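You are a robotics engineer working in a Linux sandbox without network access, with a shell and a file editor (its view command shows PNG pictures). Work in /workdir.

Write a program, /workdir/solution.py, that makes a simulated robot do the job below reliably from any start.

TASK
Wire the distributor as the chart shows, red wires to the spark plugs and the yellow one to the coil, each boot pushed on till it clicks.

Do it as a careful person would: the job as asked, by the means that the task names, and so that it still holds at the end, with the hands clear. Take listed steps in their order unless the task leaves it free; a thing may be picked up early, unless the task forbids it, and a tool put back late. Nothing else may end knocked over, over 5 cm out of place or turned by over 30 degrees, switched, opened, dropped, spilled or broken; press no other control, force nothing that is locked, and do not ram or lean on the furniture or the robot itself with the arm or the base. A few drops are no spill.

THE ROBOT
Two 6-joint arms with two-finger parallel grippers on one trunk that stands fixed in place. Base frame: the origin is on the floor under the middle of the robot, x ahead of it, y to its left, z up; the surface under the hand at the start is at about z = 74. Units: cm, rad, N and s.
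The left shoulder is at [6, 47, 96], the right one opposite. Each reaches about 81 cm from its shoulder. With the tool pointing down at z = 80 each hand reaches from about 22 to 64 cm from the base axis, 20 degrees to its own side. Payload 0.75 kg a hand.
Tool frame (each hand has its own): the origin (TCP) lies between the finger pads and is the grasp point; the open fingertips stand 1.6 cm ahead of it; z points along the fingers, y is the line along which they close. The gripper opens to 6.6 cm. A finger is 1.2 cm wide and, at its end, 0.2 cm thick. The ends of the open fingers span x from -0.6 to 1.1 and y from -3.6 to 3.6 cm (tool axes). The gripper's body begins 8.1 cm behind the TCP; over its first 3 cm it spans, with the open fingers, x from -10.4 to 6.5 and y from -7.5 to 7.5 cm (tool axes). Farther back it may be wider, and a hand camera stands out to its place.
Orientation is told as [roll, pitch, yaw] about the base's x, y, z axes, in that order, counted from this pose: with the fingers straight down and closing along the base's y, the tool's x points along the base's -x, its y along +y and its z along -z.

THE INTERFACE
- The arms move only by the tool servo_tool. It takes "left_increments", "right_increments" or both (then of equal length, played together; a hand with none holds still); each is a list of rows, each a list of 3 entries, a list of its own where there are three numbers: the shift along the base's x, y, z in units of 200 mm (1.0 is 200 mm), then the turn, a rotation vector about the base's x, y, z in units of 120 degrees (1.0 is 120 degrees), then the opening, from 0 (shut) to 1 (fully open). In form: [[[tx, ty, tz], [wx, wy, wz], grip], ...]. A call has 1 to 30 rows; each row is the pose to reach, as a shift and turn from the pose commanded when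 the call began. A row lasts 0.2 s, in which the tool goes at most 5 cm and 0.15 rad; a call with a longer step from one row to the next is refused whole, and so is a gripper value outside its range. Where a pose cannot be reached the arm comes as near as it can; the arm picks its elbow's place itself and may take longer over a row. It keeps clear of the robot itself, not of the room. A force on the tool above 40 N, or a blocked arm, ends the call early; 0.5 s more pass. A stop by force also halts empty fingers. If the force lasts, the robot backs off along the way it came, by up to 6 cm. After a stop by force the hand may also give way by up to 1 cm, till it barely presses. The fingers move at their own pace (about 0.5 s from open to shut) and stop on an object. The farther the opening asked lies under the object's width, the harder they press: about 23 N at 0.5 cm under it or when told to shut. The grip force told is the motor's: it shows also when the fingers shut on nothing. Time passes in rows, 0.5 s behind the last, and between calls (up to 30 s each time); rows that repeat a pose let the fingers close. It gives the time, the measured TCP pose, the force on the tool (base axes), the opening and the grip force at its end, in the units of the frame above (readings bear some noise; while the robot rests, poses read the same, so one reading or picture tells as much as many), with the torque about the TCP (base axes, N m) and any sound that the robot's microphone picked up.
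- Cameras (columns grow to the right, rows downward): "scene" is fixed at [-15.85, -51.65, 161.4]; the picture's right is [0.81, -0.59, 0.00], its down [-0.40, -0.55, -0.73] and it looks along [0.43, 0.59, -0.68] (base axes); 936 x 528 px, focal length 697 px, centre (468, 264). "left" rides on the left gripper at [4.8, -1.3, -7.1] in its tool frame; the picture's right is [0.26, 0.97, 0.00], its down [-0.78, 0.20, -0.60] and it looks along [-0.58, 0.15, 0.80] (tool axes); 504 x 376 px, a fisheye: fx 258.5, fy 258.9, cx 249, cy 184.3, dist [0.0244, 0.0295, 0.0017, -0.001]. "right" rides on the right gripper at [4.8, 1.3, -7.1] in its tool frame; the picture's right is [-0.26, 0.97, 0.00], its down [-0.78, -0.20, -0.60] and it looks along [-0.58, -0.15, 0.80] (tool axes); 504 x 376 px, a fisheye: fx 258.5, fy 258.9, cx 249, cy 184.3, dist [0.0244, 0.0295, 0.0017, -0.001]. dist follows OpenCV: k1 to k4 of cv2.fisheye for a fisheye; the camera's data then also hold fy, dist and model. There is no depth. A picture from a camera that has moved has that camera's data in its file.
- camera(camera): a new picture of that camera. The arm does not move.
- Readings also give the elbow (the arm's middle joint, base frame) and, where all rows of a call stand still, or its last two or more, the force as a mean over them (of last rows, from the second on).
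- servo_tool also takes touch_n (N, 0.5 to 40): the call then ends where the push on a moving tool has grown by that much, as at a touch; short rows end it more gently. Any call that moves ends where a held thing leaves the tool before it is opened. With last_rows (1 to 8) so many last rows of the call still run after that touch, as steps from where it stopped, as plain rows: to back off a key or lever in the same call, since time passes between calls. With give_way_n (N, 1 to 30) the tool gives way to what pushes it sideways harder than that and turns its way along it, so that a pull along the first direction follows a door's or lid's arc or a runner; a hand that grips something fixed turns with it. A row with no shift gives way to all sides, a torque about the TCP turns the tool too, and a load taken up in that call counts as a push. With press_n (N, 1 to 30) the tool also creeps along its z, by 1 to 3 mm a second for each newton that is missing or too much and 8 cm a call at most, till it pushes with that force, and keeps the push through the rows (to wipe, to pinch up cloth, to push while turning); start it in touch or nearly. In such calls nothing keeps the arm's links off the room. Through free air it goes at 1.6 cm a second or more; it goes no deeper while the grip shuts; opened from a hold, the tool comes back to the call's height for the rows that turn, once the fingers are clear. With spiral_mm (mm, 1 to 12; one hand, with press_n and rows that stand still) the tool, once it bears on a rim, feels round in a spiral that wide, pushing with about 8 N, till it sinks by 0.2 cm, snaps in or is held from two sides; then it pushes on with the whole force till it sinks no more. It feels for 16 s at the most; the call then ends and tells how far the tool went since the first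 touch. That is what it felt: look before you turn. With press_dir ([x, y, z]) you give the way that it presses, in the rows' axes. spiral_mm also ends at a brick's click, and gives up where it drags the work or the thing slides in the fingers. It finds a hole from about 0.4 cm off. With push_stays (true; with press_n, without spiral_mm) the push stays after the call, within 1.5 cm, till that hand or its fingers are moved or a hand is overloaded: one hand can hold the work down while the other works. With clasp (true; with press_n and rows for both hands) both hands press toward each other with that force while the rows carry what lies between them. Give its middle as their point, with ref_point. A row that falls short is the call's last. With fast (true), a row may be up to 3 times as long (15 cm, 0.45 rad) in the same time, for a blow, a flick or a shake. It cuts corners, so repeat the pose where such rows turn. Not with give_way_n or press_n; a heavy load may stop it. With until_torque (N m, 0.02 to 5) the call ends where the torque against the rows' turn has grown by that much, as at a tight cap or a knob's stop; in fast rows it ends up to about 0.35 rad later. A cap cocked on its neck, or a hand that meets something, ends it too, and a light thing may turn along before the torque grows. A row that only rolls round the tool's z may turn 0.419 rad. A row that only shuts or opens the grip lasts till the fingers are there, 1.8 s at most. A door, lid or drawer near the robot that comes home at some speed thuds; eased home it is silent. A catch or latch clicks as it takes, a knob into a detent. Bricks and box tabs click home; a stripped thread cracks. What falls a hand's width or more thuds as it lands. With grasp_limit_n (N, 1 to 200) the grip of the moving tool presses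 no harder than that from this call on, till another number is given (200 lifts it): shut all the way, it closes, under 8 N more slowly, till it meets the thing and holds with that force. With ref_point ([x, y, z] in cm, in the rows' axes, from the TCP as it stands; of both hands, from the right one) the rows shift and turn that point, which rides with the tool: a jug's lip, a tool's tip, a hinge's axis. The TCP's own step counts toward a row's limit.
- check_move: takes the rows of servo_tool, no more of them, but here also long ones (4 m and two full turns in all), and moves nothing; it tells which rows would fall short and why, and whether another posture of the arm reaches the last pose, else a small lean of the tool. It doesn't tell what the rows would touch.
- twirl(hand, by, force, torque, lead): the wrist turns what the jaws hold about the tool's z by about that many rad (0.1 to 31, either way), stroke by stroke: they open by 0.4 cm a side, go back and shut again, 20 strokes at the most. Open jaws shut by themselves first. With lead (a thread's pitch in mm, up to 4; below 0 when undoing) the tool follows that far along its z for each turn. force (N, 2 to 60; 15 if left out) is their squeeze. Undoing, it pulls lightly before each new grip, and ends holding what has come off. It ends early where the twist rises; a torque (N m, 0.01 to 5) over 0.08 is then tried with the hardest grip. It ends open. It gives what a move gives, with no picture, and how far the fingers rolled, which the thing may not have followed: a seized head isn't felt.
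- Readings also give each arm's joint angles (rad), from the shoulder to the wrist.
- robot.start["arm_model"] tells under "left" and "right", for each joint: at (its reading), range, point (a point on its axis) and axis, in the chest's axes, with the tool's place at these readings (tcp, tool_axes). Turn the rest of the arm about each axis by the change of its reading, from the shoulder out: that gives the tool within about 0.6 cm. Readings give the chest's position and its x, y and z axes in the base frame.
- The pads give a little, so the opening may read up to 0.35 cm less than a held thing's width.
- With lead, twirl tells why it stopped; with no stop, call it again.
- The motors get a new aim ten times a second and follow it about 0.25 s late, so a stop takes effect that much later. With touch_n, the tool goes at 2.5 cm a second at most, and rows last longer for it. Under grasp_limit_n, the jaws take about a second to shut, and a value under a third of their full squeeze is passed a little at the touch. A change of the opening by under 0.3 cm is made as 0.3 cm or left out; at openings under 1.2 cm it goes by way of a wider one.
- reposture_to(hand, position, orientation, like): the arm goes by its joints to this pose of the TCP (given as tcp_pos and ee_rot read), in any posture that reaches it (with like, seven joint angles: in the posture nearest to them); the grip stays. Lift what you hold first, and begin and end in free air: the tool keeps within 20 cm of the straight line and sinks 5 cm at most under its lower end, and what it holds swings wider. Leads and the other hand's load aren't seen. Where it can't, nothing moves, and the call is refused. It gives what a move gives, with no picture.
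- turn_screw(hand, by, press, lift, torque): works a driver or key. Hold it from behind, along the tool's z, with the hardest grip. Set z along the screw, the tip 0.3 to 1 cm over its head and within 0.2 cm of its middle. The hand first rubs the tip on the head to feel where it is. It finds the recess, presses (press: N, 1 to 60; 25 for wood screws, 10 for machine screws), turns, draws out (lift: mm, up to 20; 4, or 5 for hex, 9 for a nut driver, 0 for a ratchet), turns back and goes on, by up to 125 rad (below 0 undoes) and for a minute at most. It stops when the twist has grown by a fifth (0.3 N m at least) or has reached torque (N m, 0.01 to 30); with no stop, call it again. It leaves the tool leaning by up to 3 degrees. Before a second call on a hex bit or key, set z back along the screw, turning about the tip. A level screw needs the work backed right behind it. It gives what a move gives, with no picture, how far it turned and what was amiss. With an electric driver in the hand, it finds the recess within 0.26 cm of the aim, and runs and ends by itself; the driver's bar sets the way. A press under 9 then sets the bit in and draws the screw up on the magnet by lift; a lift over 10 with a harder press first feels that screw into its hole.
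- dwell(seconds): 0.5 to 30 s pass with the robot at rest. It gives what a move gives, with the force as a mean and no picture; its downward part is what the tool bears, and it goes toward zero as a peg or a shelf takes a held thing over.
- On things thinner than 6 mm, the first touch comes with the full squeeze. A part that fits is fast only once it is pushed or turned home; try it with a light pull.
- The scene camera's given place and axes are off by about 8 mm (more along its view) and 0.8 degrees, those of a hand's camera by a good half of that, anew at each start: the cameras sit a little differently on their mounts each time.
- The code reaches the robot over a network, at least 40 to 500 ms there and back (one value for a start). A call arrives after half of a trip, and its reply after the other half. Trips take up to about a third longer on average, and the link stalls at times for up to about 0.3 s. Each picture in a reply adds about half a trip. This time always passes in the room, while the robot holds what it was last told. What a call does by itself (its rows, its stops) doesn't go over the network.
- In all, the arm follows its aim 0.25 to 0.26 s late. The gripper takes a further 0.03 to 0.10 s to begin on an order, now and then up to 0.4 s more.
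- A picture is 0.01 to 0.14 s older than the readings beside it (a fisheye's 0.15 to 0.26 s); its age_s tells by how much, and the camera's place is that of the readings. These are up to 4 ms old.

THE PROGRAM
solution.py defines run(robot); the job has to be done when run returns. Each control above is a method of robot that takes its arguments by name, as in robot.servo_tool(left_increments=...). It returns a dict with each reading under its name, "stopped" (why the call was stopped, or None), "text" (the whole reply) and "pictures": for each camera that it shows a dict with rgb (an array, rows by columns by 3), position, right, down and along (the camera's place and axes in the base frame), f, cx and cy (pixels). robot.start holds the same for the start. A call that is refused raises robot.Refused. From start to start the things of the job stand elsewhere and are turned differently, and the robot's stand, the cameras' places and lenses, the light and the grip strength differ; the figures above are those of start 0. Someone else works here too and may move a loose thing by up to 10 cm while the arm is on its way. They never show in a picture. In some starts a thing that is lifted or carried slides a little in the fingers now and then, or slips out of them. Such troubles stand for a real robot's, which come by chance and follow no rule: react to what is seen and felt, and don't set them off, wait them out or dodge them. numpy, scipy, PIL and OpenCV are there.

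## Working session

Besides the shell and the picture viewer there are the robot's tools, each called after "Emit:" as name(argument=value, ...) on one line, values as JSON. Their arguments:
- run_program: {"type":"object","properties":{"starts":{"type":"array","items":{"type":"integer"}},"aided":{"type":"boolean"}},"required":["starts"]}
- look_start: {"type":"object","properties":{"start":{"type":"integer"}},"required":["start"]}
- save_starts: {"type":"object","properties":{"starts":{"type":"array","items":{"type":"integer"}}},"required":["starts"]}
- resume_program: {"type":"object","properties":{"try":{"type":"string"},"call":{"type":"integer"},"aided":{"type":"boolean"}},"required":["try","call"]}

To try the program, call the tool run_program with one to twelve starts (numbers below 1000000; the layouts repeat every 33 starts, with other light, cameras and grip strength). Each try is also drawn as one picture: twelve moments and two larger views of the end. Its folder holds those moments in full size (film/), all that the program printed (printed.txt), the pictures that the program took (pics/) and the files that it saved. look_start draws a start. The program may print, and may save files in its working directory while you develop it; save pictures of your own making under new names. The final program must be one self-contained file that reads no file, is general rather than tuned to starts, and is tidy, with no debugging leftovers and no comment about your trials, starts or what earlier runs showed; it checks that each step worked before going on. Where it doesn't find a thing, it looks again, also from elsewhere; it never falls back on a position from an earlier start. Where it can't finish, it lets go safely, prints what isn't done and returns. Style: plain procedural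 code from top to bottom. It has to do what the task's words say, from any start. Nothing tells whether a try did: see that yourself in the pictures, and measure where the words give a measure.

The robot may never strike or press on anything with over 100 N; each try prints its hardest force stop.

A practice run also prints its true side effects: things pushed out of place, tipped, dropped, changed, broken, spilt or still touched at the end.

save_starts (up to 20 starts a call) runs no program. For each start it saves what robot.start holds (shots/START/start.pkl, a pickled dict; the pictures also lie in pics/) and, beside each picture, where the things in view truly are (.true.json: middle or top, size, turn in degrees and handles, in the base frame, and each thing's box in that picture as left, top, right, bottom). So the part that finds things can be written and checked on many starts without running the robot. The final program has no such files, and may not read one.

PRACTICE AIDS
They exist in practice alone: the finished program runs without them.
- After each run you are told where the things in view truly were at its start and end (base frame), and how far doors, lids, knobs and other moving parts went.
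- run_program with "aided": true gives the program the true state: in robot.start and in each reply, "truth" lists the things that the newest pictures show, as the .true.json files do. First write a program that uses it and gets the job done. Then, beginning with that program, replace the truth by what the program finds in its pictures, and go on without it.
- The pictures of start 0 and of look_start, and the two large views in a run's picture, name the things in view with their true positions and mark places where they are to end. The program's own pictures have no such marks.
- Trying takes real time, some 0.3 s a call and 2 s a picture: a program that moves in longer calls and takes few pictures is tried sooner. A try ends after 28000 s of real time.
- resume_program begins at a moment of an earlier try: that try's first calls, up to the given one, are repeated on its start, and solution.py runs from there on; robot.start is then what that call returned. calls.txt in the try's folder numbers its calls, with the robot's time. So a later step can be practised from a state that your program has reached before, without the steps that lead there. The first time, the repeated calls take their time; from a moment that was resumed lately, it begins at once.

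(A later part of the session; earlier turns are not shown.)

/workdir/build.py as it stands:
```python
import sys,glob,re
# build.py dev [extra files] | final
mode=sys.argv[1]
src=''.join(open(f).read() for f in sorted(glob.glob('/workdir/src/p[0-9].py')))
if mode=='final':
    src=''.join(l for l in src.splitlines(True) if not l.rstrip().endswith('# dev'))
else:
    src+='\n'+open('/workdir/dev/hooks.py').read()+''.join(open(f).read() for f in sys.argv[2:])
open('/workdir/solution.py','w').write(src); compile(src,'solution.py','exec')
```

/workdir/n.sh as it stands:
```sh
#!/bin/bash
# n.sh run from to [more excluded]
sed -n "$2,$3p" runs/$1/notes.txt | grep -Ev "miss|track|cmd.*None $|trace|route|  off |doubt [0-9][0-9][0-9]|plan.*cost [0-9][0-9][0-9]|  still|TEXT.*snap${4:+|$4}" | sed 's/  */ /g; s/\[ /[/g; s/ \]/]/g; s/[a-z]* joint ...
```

```bash
cd /workdir && W=190 ./n.sh 029_start131 400 900 "push|option.*doubt [5-9][0-9]" | cut -c1-200 | head -150
```

```text
 again [66.02 -28.39 74.94 -0.99 -0.11 0.03] surprise 0.7 fit 1.00 lying 0.1 TRUE [65.4, -28.9, 74.9] y-84 t90
 plan right [66.02 -28.39 74.94 -0.99 -0.11 0.03] cost 8.3 slant 63 depth 1.0 roll 70 gap 0.42
 again [66.03 -28.41 75.1 -0.99 -0.12 0.04] surprise 0.2 fit 0.89 lying 0.6 TRUE [65.4, -28.9, 74.9] y-84 t90
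 held mouth [1.7 0.07 1.59] axis [-0.89 -0.01 -0.45] fit 0.90 w 1.68 world [66.1 -28.41 75.05 -1. -0.1 -0.] TRUE [65.5, -28.9, 74.9] y-84 t90
 grip costs [5.13 5.14]
 seat coil spin 100 cost 5.1
 upright 0.0 -30.0 16.0 0.55 cost -4.9 snag 0.0
 held mouth [1.69 0.05 1.59] axis [-0.89 -0. -0.45] fit 0.93 w 1.68 world [36.34 -12.18 92.1 -0. 0.01 1.] TRUE [35.9, -12.3, 92.1] y116 t1
 over [-0.02 0.11 4.23] lean [-0. 0.01]
 held mouth [1.7 0.05 1.58] axis [-0.89 -0. -0.45] fit 1.00 w 1.68 world [36.44 -12.26 90.47 0.01 0. 1.] TRUE [36.0, -12.5, 90.4] y116 t0
 over [0.08 0.04 2.6] lean [0.01 0.]
 held mouth [1.72 0.06 1.57] axis [-0.9 -0. -0.44] fit 0.99 w 1.68 world [36.45 -12.35 89.06 0. 0.01 1.] TRUE [36.0, -12.5, 89.0] y116 t1
 over [0.09 -0.06 1.19] lean [0. 0.01]
 cmd right 1 t 443.1 F [6.7, 3.6, 13.1] w 1.68 None snap
 held mouth [1.67 0.07 1.58] axis [-0.89 -0.01 -0.45] fit 0.92 w 1.68 world [36.29 -12.36 87.99 -0.01 -0.01 1.] TRUE [35.9, -12.5, 88.0] y114 t5
=== result coil True 
=== step ['centre tower'] call 186
 option [20.63 5.86 82.04 0.32 -0.09 0.94] doubt 1.0 fit 0.97  TRUE [20.1, 5.0, 81.3] y-24 t30
 plan left [20.63 5.86 82.04 0.32 -0.09 0.94] cost 15.2 slant 47 depth 1.0 roll 110 gap 0.54
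 plan right [20.63 5.86 82.04 0.32 -0.09 0.94] cost 52.4 slant 40 depth 1.0 roll 330 gap -0.17
 option [20.49 5.34 81.81 0.3 -0.33 0.89] doubt 0.0 fit 0.97  TRUE [20.1, 5.0, 81.3] y-24 t30
 plan left [20.49 5.34 81.81 0.3 -0.33 0.89] cost 16.8 slant 63 depth 1.0 roll 80 gap 0.53
 plan right [20.49 5.34 81.81 0.3 -0.33 0.89] cost 98.5 slant 40 depth 1.0 roll 310 gap -0.64
 plan left [20.63 5.86 82.04 0.32 -0.09 0.94] cost 15.2 slant 47 depth 1.0 roll 110 gap 0.54
 again [20.57 5.18 81.41 0.35 -0.27 0.9] surprise 4.2 fit 0.99 lying 572.8 TRUE [20.1, 5.0, 81.3] y-24 t30
 plan left [20.57 5.18 81.41 0.35 -0.27 0.9] cost 15.8 slant 47 depth 1.0 roll 80 gap 0.44
 again [20.59 5.26 81.44 0.33 -0.29 0.9] surprise 0.3 fit 0.88 lying 705.6 TRUE [20.1, 5.0, 81.3] y-24 t30
 TEXT 198 left hand out of reach, approached as far as the arm can: row 5 (row 5: the arm would meet the robot's body; short by 0.1 cm and 0.052 rad) | left joints allow a turn about the too
 again [20.6 5.26 81.44 0.33 -0.31 0.9] surprise 0.1 fit 0.89 lying 718.6 TRUE [20.1, 5.0, 81.3] y-24 t30
=== step ['centre tower'] call 201
 option [20.38 4.89 81.1 0.27 -0.36 0.89] doubt 0.0 fit 0.97  TRUE [20.1, 5.0, 81.3] y-24 t30
 plan left [20.38 4.89 81.1 0.27 -0.36 0.89] cost 28.3 slant 63 depth 1.0 roll 70 gap 0.36
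 option [24.22 6.29 77.23 -0.07 -0.42 0.91] doubt 34.6 fit 0.67  TRUE [20.1, 5.0, 81.3] y-24 t30
 option [20.31 4.85 81.16 0.27 -0.4 0.87] doubt 0.1 fit 0.99  TRUE [20.1, 5.0, 81.3] y-24 t30
 plan left [20.31 4.85 81.16 0.27 -0.4 0.87] cost 34.2 slant 63 depth 1.0 roll 70 gap 0.32
 option [25.09 -15.96 89.1 -0.77 0.12 0.62] doubt 23.1 fit 0.78  TRUE [35.9, -12.5, 88.0] y114 t5
 plan left [25.09 -15.96 89.1 -0.77 0.12 0.62] cost 19.3 slant 40 depth 1.0 roll 260 gap 0.75
 plan right [25.09 -15.96 89.1 -0.77 0.12 0.62] cost 4.4 slant 40 depth 0.7 roll 40 gap 6.75
 option [24.16 7.7 84.54 0.48 -0.1 0.87] doubt 9.4 fit 0.81  TRUE [20.1, 5.0, 81.3] y-24 t30
 plan left [24.16 7.7 84.54 0.48 -0.1 0.87] cost 1.9 slant 47 depth 0.3 roll 320 gap 2.60
 plan right [24.16 7.7 84.54 0.48 -0.1 0.87] cost 1.9 slant 47 depth 0.3 roll 320 gap 3.55
 plan left [24.16 7.7 84.54 0.48 -0.1 0.87] cost 1.9 slant 47 depth 0.3 roll 320 gap 2.60
 again [20.31 4.92 81.65 0.32 -0.34 0.76] surprise 9.8 fit 0.94 lying 399.1 TRUE [20.1, 5.0, 81.3] y-24 t30
 plan left [20.31 4.92 81.65 0.32 -0.34 0.76] cost 42.0 slant 55 depth 1.0 roll 70 gap 0.21
 again [20.51 5.07 81.37 0.3 -0.38 0.85] surprise 3.8 fit 0.96 lying 649.9 TRUE [20.1, 5.0, 81.2] y-24 t29
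 TEXT 223 left hand out of reach, approached as far as the arm can: row 6 (row 6: the arm would meet the robot's body; short by 0.4 cm and 0.0 rad) | left joints allow a turn about the tool'
 again [20.6 5.2 81.38 0.3 -0.37 0.87] surprise 0.6 fit 0.88 lying 712.8 TRUE [20.1, 5.0, 81.2] y-24 t29
=== step ['centre tower'] call 226
 option [20.37 4.86 81.03 0.28 -0.37 0.89] doubt 0.0 fit 0.97  TRUE [20.1, 5.0, 81.2] y-24 t29
 plan left [20.37 4.86 81.03 0.28 -0.37 0.89] cost 37.8 slant 63 depth 1.0 roll 70 gap 0.35
 option [27.86 7.95 72.48 0.98 -0.12 -0.14] doubt 39.4 fit 0.65  TRUE [20.1, 5.0, 81.2] y-24 t29
 option [20.35 4.86 81.15 0.27 -0.39 0.88] doubt 0.1 fit 0.98  TRUE [20.1, 5.0, 81.2] y-24 t29
 plan left [20.35 4.86 81.15 0.27 -0.39 0.88] cost 39.8 slant 63 depth 1.0 roll 70 gap 0.35
 option [23.46 7.24 84. 0.45 -0.14 0.88] doubt 1.4 fit 0.91  TRUE [20.1, 5.0, 81.2] y-24 t29
 plan left [23.46 7.24 84. 0.45 -0.14 0.88] cost 2.0 slant 47 depth 0.3 roll 310 gap 1.29
 plan right [23.46 7.24 84. 0.45 -0.14 0.88] cost 2.0 slant 47 depth 0.3 roll 320 gap 2.77
 plan left [23.46 7.24 84. 0.45 -0.14 0.88] cost 2.0 slant 47 depth 0.3 roll 310 gap 1.29
 again [20.63 5.7 82.1 0.33 -0.35 0.76] surprise 10.3 fit 0.96 lying 528.6 TRUE [20.4, 5.7, 81.7] y-26 t31
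 plan left [20.63 5.7 82.1 0.33 -0.35 0.76] cost 25.0 slant 40 depth 1.0 roll 50 gap 0.34
 again [20.77 5.63 81.61 0.28 -0.4 0.83] surprise 8.3 fit 0.95 lying 581.4 TRUE [20.4, 5.2, 81.1] y-26 t29
 again [20.81 5.5 81.42 0.27 -0.39 0.86] surprise 1.0 fit 0.90 lying 617.0 TRUE [20.4, 5.2, 81.1] y-26 t29
 again [20.82 5.46 81.37 0.27 -0.39 0.87] surprise 0.1 fit 0.89 lying 600.1 TRUE [20.4, 5.2, 81.1] y-26 t29
 held mouth [0.88 0.05 2.5] axis [-0.65 0.01 -0.76] fit 0.98 w 1.56 world [20.65 5.18 81.09 0.28 -0.41 0.87] TRUE [20.3, 5.2, 81.1] y-33 t29
=== step rehang ['coil'] call 254
 plan right cost 7.4
 held mouth [1.11 -0.01 1.08] axis [-0.69 0.06 -0.72] fit 0.80 w 1.68 world [36.38 -12.5 88.02 -0.04 -0.07 1.] TRUE [35.9, -12.4, 88.0] y114 t3
 TEXT 268  heard: pop
 held mouth [1.08 0.08 0.99] axis [-0.75 0.02 -0.66] fit 1.00 w 1.68 world [36.28 -12.28 93.03 -0.04 0.02 1.] TRUE [35.9, -12.3, 92.9] y114 t4
 seat coil spin 100 cost 6.5
 upright 0.0 -30.0 16.0 0.55 cost -4.9 snag 0.0
 held mouth [1.08 0.1 0.99] axis [-0.75 0.02 -0.66] fit 0.97 w 1.68 world [36.44 -12.37 92.16 0. -0. 1.] TRUE [36.1, -12.4, 92.0] y84 t1
 over [0.07 -0.06 4.28] lean [0. -0.]
 held mouth [1.09 0.09 0.98] axis [-0.76 0.02 -0.65] fit 1.00 w 1.68 world [36.44 -12.36 90.38 0. 0.01 1.] TRUE [36.1, -12.4, 90.3] y83 t2
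 over [0.06 -0.08 2.5] lean [0. 0.01]
 held mouth [1.09 0.08 0.98] axis [-0.76 0.02 -0.65] fit 1.00 w 1.68 world [36.41 -12.27 89.12 -0. 0. 1.] TRUE [36.1, -12.4, 89.0] y83 t1
 over [0.04 0.03 1.24] lean [-0. 0.]
 held mouth [0.89 0.12 0.45] axis [-0.91 0.01 -0.41] fit 1.00 w 1.56 world [36.46 -11.94 88.44 0.07 0.26 0.96] TRUE [36.1, -12.0, 88.3] y98 t16
 stuck [-0.06 -0.19 0.63] bias [-0.04 -0.14 0.]
 seat coil spin 100 cost 6.3
 held mouth [0.96 0.18 0.33] axis [-0.93 -0.01 -0.37] fit 0.94 w 1.56 world [36.35 -12.14 92.33 0.09 0.32 0.94] TRUE [36.0, -12.2, 92.2] y99 t16
 over [-0.18 -0.38 4.56] lean [0.09 0.32]
 seat coil spin 100 cost 6.3
 held mouth [0.95 0.18 0.32] axis [-0.93 -0.01 -0.37] fit 0.92 w 1.56 world [36.3 -12.43 92.05 -0. 0. 1.] TRUE [36.0, -12.5, 92.0] y97 t3
 over [-0.03 0. 4.17] lean [-0. 0.]
 held mouth [0.95 0.18 0.32] axis [-0.93 -0.01 -0.37] fit 0.98 w 1.56 world [36.42 -12.53 90.4 -0. -0. 1.] TRUE [36.1, -12.5, 90.3] y96 t3
 over [0.09 -0.09 2.52] lean [-0. -0.]
 held mouth [0.92 0.17 0.34] axis [-0.93 -0.01 -0.37] fit 0.98 w 1.56 world [36.25 -12.4 89.04 -0. -0. 1.] TRUE [35.9, -12.5, 88.9] y97 t3
 over [-0.07 0.04 1.15] lean [-0. -0.]
 held mouth [0.3 0.13 0.1] axis [-0.94 0.07 -0.34] fit 0.85 w 1.45 world [36.2 -12.25 88.9 -0.06 0.04 1.] TRUE [36.1, -12.0, 88.3] y89 t16
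 stuck [0.01 0.1 1.02] bias [-0.04 -0.06 0.]
 seat coil spin 100 cost 6.3
 held mouth [0.8 0.05 0.44] axis [-0.95 0.05 -0.31] fit 0.92 w 1.45 world [36.41 -12.14 91.98 -0.05 0.08 1.] TRUE [36.2, -12.1, 92.0] y89 t17
 over [0.17 0.05 4.11] lean [-0.05 0.08]
 held mouth [0.79 0.05 0.44] axis [-0.95 0.06 -0.31] fit 0.93 w 1.45 world [36.24 -12.43 90.22 0. 0.01 1.] TRUE [36.0, -12.4, 90.2] y90 t14
 over [-0.11 -0.08 2.34] lean [0. 0.01]
 held mouth [0.8 0.05 0.44] axis [-0.95 0.06 -0.31] fit 0.66 w 1.45 world [36.32 -12.29 89.15 -0. 0. 1.] TRUE [36.1, -12.2, 89.2] y90 t13
 over [-0.01 0.06 1.27] lean [-0. 0.]
 held mouth [0.17 0.09 0.25] axis [-0.95 0.06 -0.31] fit 0.86 w 1.43 world [36.41 -12.19 88.99 -0.01 -0.01 1.] TRUE [36.2, -12.1, 88.4] y90 t13
 stuck [0.09 0.2 1.11] bias [-0.04 -0.06 0.]
 TEXT 336  heard: thud
=== result coil False 
=== step ['centre tower', 'coil'] call 338
 option [42.79 -14.33 77.13 -0.43 0.87 -0.24] doubt 2.7 fit 0.84  TRUE [42.4, -14.5, 76.7] y-152 t90
 option [42.77 -15.44 78.11 -0.37 0.89 -0.26] doubt 1.6 fit 0.87  TRUE [42.4, -14.5, 76.7] y-152 t90
 option [28.13 11.48 74.87 0.35 -0.89 0.28] doubt 21.1 fit 0.97  TRUE [27.9, 11.3, 74.9] y-152 t90
 plan left [28.13 11.48 74.87 0.35 -0.89 0.28] cost 27.0 slant 100 depth 1.0 roll 290 gap 0.46
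 plan right [28.13 11.48 74.87 0.35 -0.89 0.28] cost 65.8 slant 70 depth 0.7 skew -27 roll 290 gap -0.01
 plan left [28.13 11.48 74.87 0.35 -0.89 0.28] cost 27.0 slant 100 depth 1.0 roll 290 gap 0.46
```

```bash
cd /workdir && sed -n 645,730p runs/029_start131/notes.txt | cut -c1-210 | grep -v track
```

```text
=== step rehang ['coil'] call 254
  plan right cost 7.4
  route [0 0 1 0] cost 62 cable lack 0.0
  cmd left 24 t 656.2 F [2.9, -0.9, -6.7] w 6.58 None 
   miss [-0.05 -0.1   0.13] mrad [-3. -4. -1. -0.  0.  4.] moved [  923.  -854.   202.   586.   327. -1085.] at [-0.03 -0.41  1.92  0.06  1.44 -0.07]
  route [0 0 0 0] cost 55 cable lack 0.0
  cmd right 26 t 662.3 F [-11.7, -6.0, 0.8] w 6.58 None 
   miss [-0.04 -0.08 -0.13] mrad [-2.  1.  4.  2. -1. -1.] moved [  426.   777.  -126.   930.  -289. -1994.] at [ 0.41  0.36  1.81  0.94  1.18 -2.  ]
  cmd right 2 t 664.1 F [-9.3, -5.6, 1.1] w 3.38 None 
  cmd right 3 t 666.3 F [0.6, 0.1, -7.3] w 3.38 None 
   miss [-0.   -0.01 -0.02] mrad [ 0. -0. -0. -1. -0. -1.] moved [ 1. -3. -3. -1. -2.  3.] at [ 0.41  0.35  1.81  0.94  1.18 -2.  ]
  cmd right 6 t 669.0 F [3.6, -0.3, 4.8] w 3.38 None 
   miss [0.02 0.06 0.05] mrad [ 1. -0. -2. -1. -0. -3.] moved [ 53.  44.  10.  41. -67. -18.] at [ 0.46  0.4   1.82  0.98  1.11 -2.02]
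  cmd right 6 t 671.8 F [-1.0, -2.0, 4.4] w 3.38 None 
   miss [-0.05 -0.03 -0.01] mrad [-1.  1. -0. -0.  5.  7.] moved [ 51.  49.   2.  45. -62. -19.] at [ 0.52  0.45  1.82  1.03  1.05 -2.04]
  cmd right 3 t 673.9 F [5.7, 2.6, 1.0] w 3.38 None 
   miss [-0.02 -0.02 -0.1 ] mrad [ 1.  0.  2.  0. -4. -2.] moved [ 1. -0. -0. -0. -5. -7.] at [ 0.52  0.45  1.82  1.03  1.05 -2.04]
  cmd right 2 t 675.4 F [6.3, 2.8, 0.6] w 1.68 None 
  still None
  held mouth [ 1.11 -0.01  1.08] axis [-0.69  0.06 -0.72] fit 0.80 w 1.68 world [ 36.38 -12.5   88.02  -0.04  -0.07   1.  ] TRUE [35.9, -12.4, 88.0] y114 t3
   TEXT 268 right joints allow a turn about the tool's z of: [4.887, -1.047] | heard: pop
  cmd right 11 t 679.1 F [-2.1, -0.5, -9.2] w 1.68 None 
   miss [-0.08  0.09 -0.1 ] mrad [ 3. -0.  5.  5. -7. -3.] moved [  0. -96. -42. -67.  77. 133.] at [ 0.52  0.35  1.78  0.96  1.12 -1.91]
  still None
  held mouth [1.08 0.08 0.99] axis [-0.75  0.02 -0.66] fit 1.00 w 1.68 world [ 36.28 -12.28  93.03  -0.04   0.02   1.  ] TRUE [35.9, -12.3, 92.9] y114 t4
  seat coil spin 100 cost 6.5
  upright 0.0 -30.0 16.0 0.55 cost -4.9 snag 0.0
  route [0 0 0 0] cost 30 cable lack 0.0
  cmd right 17 t 684.2 F [10.3, 5.5, 1.3] w 1.68 None 
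   miss [0.11 0.07 0.16] mrad [ 0.  3. -8.  1.  4. -5.] moved [-116. -565.  164. -731.   26.  794.] at [ 0.4  -0.21  1.95  0.24  1.14 -1.12]
  route [0 0 0 0] cost 33 cable lack 0.0
  cmd right 18 t 691.9 F [3.1, 0.0, 4.8] w 1.68 None 
   miss [ 0.09 -0.09  0.07] mrad [-4. -1. -0.  1.  2. -6.] moved [ 192.  409.  147. 1069. -506. -690.] at [ 0.6   0.2   2.09  1.31  0.64 -1.81]
  still 0.97
  held mouth [1.08 0.1  0.99] axis [-0.75  0.02 -0.66] fit 0.97 w 1.68 world [ 36.44 -12.37  92.16   0.    -0.     1.  ] TRUE [36.1, -12.4, 92.0] y84 t1
  over [ 0.07 -0.06  4.28] lean [ 0. -0.]
  cmd right 6 t 694.6 F [2.0, -0.5, 5.3] w 1.68 None 
   miss [ 0.06 -0.08 -0.  ] mrad [ -2.  -1.  -3. -15.   0.  17.] moved [  4.  40.  17.  82. -19. -96.] at [ 0.6   0.24  2.11  1.39  0.62 -1.91]
  still 1.0
  held mouth [1.09 0.09 0.98] axis [-0.76  0.02 -0.65] fit 1.00 w 1.68 world [ 36.44 -12.36  90.38   0.     0.01   1.  ] TRUE [36.1, -12.4, 90.3] y83 t2
  over [ 0.06 -0.08  2.5 ] lean [0.   0.01]
  cmd right 6 t 697.4 F [2.5, 0.4, 4.0] w 1.68 None 
   miss [0.05 0.03 0.04] mrad [ 1. -0. -2. -2. -2.  1.] moved [  0.  33.  13.  80.  -4. -95.] at [ 0.6   0.27  2.12  1.45  0.62 -1.99]
  still 1.0
  held mouth [1.09 0.08 0.98] axis [-0.76  0.02 -0.65] fit 1.00 w 1.68 world [ 36.41 -12.27  89.12  -0.     0.     1.  ] TRUE [36.1, -12.4, 89.0] y83 t1
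  over [0.04 0.03 1.24] lean [-0.  0.]
  cmd right 6 t 700.1 F [-1.4, -2.1, 9.3] w 1.66 None 
   miss [0.03 0.04 0.43] mrad [-4. -7. -1.  1. 11. -2.] moved [ -2.  22.   6.  39.   1. -45.] at [ 0.59  0.29  2.12  1.49  0.62 -2.04]
  cmd right 1 t 701.4 F [2.1, 1.1, 9.9] w 1.59 None 
   push [ 0.02  0.08 -0.08] [2.1, 1.1, 9.9] TRUE [36.1, -11.9, 88.5] y95 t19
  cmd right 1 t 702.5 F [-3.0, 0.5, 11.0] w 1.59 None 
   push [ 0.01  0.07 -0.09] [-3.0, 0.5, 11.0] TRUE [36.1, -11.9, 88.5] y95 t19
  cmd right 1 t 703.5 F [2.0, -0.1, 16.7] w 1.56 None 
   push [ 0.02  0.09 -0.16] [2.0, -0.1, 16.7] TRUE [36.1, -11.9, 88.4] y96 t19
  cmd right 1 t 704.7 F [-2.2, 1.0, 18.4] w 1.56 None 
   push [ 0.02  0.08 -0.19] [-2.2, 1.0, 18.4] TRUE [36.1, -11.9, 88.4] y96 t18
  cmd right 1 t 705.8 F [-1.3, 0.2, 19.7] w 1.56 None 
   push [ 0.02  0.07 -0.21] [-1.3, 0.2, 19.7] TRUE [36.1, -12.0, 88.4] y96 t18
  cmd right 1 t 706.9 F [1.4, 1.5, 22.4] w 1.56 None 
   push [ 0.02  0.02 -0.25] [1.4, 1.5, 22.4] TRUE [36.1, -12.0, 88.4] y97 t18
  cmd right 1 t 707.9 F [1.8, 2.7, 26.1] w 1.56 None 
   push [ 0.02  0.01 -0.3 ] [1.8, 2.7, 26.1] TRUE [36.1, -12.0, 88.3] y97 t17
  cmd right 1 t 709.0 F [5.2, 6.1, 24.0] w 1.56 None 
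   push [ 0.03  0.01 -0.52] [5.2, 6.1, 24.0] TRUE [36.1, -12.0, 88.3] y98 t16
  cmd right 1 t 710.2 F [6.9, 7.6, 29.1] w 1.56 None 
   push [ 0.03 -0.02 -0.6 ] [6.9, 7.6, 29.1] TRUE [36.1, -12.0, 88.3] y98 t16
  cmd right 1 t 711.2 F [4.7, 4.8, 30.6] w 1.56 None 
   push [ 0.03 -0.03 -0.63] [4.7, 4.8, 30.6] TRUE [36.1, -12.0, 88.3] y98 t16
  cmd right 4 t 712.9 F [5.8, 0.5, 2.0] w 1.56 None 
  still None
  held mouth [0.89 0.12 0.45] axis [-0.91  0.01 -0.41] fit 1.00 w 1.56 world [ 36.46 -11.94  88.44   0.07   0.26   0.96] TRUE [36.1, -12.0, 88.3] y98 t16
  stuck [-0.06 -0.19  0.63] bias [-0.04 -0.14  0.  ]
  cmd right 9 t 716.2 F [-1.4, 0.1, -8.3] w 1.56 None 
   miss [-0.08 -0.1  -0.34] mrad [ 1.  4.  7. 11. -6. -8.] moved [   0.  -80.  -22. -151.   12.  181.] at [ 0.59  0.22  2.11  1.39  0.63 -1.89]
  seat coil spin 100 cost 6.3
```

```bash
cd /workdir && W=170 ./n.sh 029_start27 300 445 "push|option.*doubt [5-9][0-9]" | head -60; echo; W=170 ./n.sh 029_start155 545 670 "push|option.*doubt [5-9][0-9]" | head -50
```

```text
 cmd right 1 t 313.1 F [6.6, 5.2, 16.7] w 1.69 None snap
 held mouth [1.5 0.02 1.87] axis [-0.81 0.01 -0.59] fit 0.96 w 1.69 world [47.33 -1.98 85.43 0.01 -0.01 1.] TRUE [47.7, -2.0, 85.5] y175 t1
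=== result plug 4 True 
=== step ['tower 4'] call 127
 option [24.43 5.02 78.5 0.31 -0.09 0.95] doubt 1.5 fit 0.99  TRUE [25.1, 4.8, 78.2] y-27 t26
 plan left [24.43 5.02 78.5 0.31 -0.09 0.95] cost 23.1 slant 40 depth 0.7 roll 290 gap 0.40
 plan right [24.43 5.02 78.5 0.31 -0.09 0.95] cost 89.5 slant 40 depth 1.0 roll 280 gap -0.29
 option [25.16 5.44 77.28 0.41 -0.14 0.9] doubt 5.2 fit 0.99  TRUE [25.1, 4.8, 78.2] y-27 t26
 plan left [25.16 5.44 77.28 0.41 -0.14 0.9] cost 62.1 slant 40 depth 0.3 roll 300 gap -0.25
 plan left [24.43 5.02 78.5 0.31 -0.09 0.95] cost 23.2 slant 40 depth 0.7 roll 290 gap 0.40
 again [24.63 4.87 78.22 0.42 -0.12 0.88] surprise 1.3 fit 0.95 lying 318.1 TRUE [25.1, 4.8, 78.2] y-27 t26
 plan left [24.63 4.87 78.22 0.42 -0.12 0.88] cost 57.8 slant 40 depth 1.0 roll 300 gap -0.15
=== step ['tower 4'] call 136
 option [25.1 4.78 77.38 0.43 -0.13 0.89] doubt 4.9 fit 0.98  TRUE [25.1, 4.8, 78.2] y-27 t26
 plan left [25.1 4.78 77.38 0.43 -0.13 0.89] cost 48.3 slant 40 depth 0.3 roll 300 gap 0.05
 option [25.08 5.45 77.42 0.42 -0.13 0.9] doubt 4.7 fit 0.99  TRUE [25.1, 4.8, 78.2] y-27 t26
 plan left [25.08 5.45 77.42 0.42 -0.13 0.9] cost 57.9 slant 40 depth 0.3 roll 300 gap -0.11
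 option [24.89 3.02 76. 0.46 -0.21 0.86] doubt 9.1 fit 0.99  TRUE [25.1, 4.8, 78.2] y-27 t26
 plan right [24.89 3.02 76. 0.46 -0.21 0.86] cost 69.5 slant 40 depth 1.0 roll 10 gap -0.24
 option [50.15 -6.2 94.19 0.31 -0.64 -0.7] doubt 19.4 fit 0.81  TRUE [47.7, -2.0, 85.5] y176 t1
 plan right [50.15 -6.2 94.19 0.31 -0.64 -0.7] cost 17.4 slant 47 depth 0.3 roll 280 gap 2.91
=== check 0 {'tower 3': 1.0, 'plug 3': 1.0, 'plug 4': 1.0}
=== step rehang ['plug 4'] call 171
 plan right cost 9.0

 cmd right 1 t 494.4 F [3.4, 7.2, 13.4] w 1.58 None snap
 held mouth [1.51 -0.06 1.45] axis [-0.82 0.02 -0.58] fit 0.81 w 1.58 world [30.99 -7.65 87.93 -0.01 0. 1.] TRUE [31.0, -7.5, 87.9] y130 t0
=== result coil True 
=== step ['centre tower'] call 212
 option [18.89 11.87 80.64 0.26 -0.26 0.93] doubt 0.2 fit 0.90  TRUE [18.7, 11.7, 80.0] y-69 t24
 option [19.84 12.38 81.34 0.32 -0.22 0.92] doubt 0.6 fit 0.89  TRUE [18.7, 11.7, 80.0] y-69 t24
 plan left [19.84 12.38 81.34 0.32 -0.22 0.92] cost 55.5 slant 63 depth 1.0 roll 100 gap -0.04
 option [22.71 13.36 83.93 0.44 -0.09 0.89] doubt 2.7 fit 0.91  TRUE [18.7, 11.7, 80.0] y-69 t24
 plan left [22.71 13.36 83.93 0.44 -0.09 0.89] cost 1.8 slant 47 depth 0.3 roll 310 gap 1.13
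 plan right [22.71 13.36 83.93 0.44 -0.09 0.89] cost 1.7 slant 47 depth 0.3 roll 320 gap 2.02
 plan left [22.71 13.36 83.93 0.44 -0.09 0.89] cost 1.8 slant 47 depth 0.3 roll 310 gap 1.13
 moved? [] TRUE [18.8, 11.6, 79.9] y-69 t24
=== step ['centre tower'] call 222
 option [18.85 10.18 78.41 0.35 -0.59 0.72] doubt 28.6 fit 0.69  TRUE [18.7, 11.8, 80.2] y-69 t25
 option [20.48 13.32 82.45 0.33 -0.15 0.93] doubt 13.3 fit 0.90  TRUE [18.7, 11.8, 80.2] y-69 t25
 plan left [20.48 13.32 82.45 0.33 -0.15 0.93] cost 14.7 slant 63 depth 1.0 roll 110 gap 0.60
 plan right [20.48 13.32 82.45 0.33 -0.15 0.93] cost 32.2 slant 40 depth 0.7 roll 320 gap 0.07
 option [19.01 12.82 74.13 0.3 -0.47 0.83] doubt 0.0 fit 0.87  TRUE [18.7, 11.8, 80.2] y-69 t25
=== check 0 {'tower 3': 1.0, 'plug 3': 1.0, 'plug 4': 1.0, 'tower 4': 1.0, 'coil': 1.0}
=== step rehang ['coil'] call 253
```

```bash
cd /workdir && python build.py dev && echo ok
```

```text
ok
```

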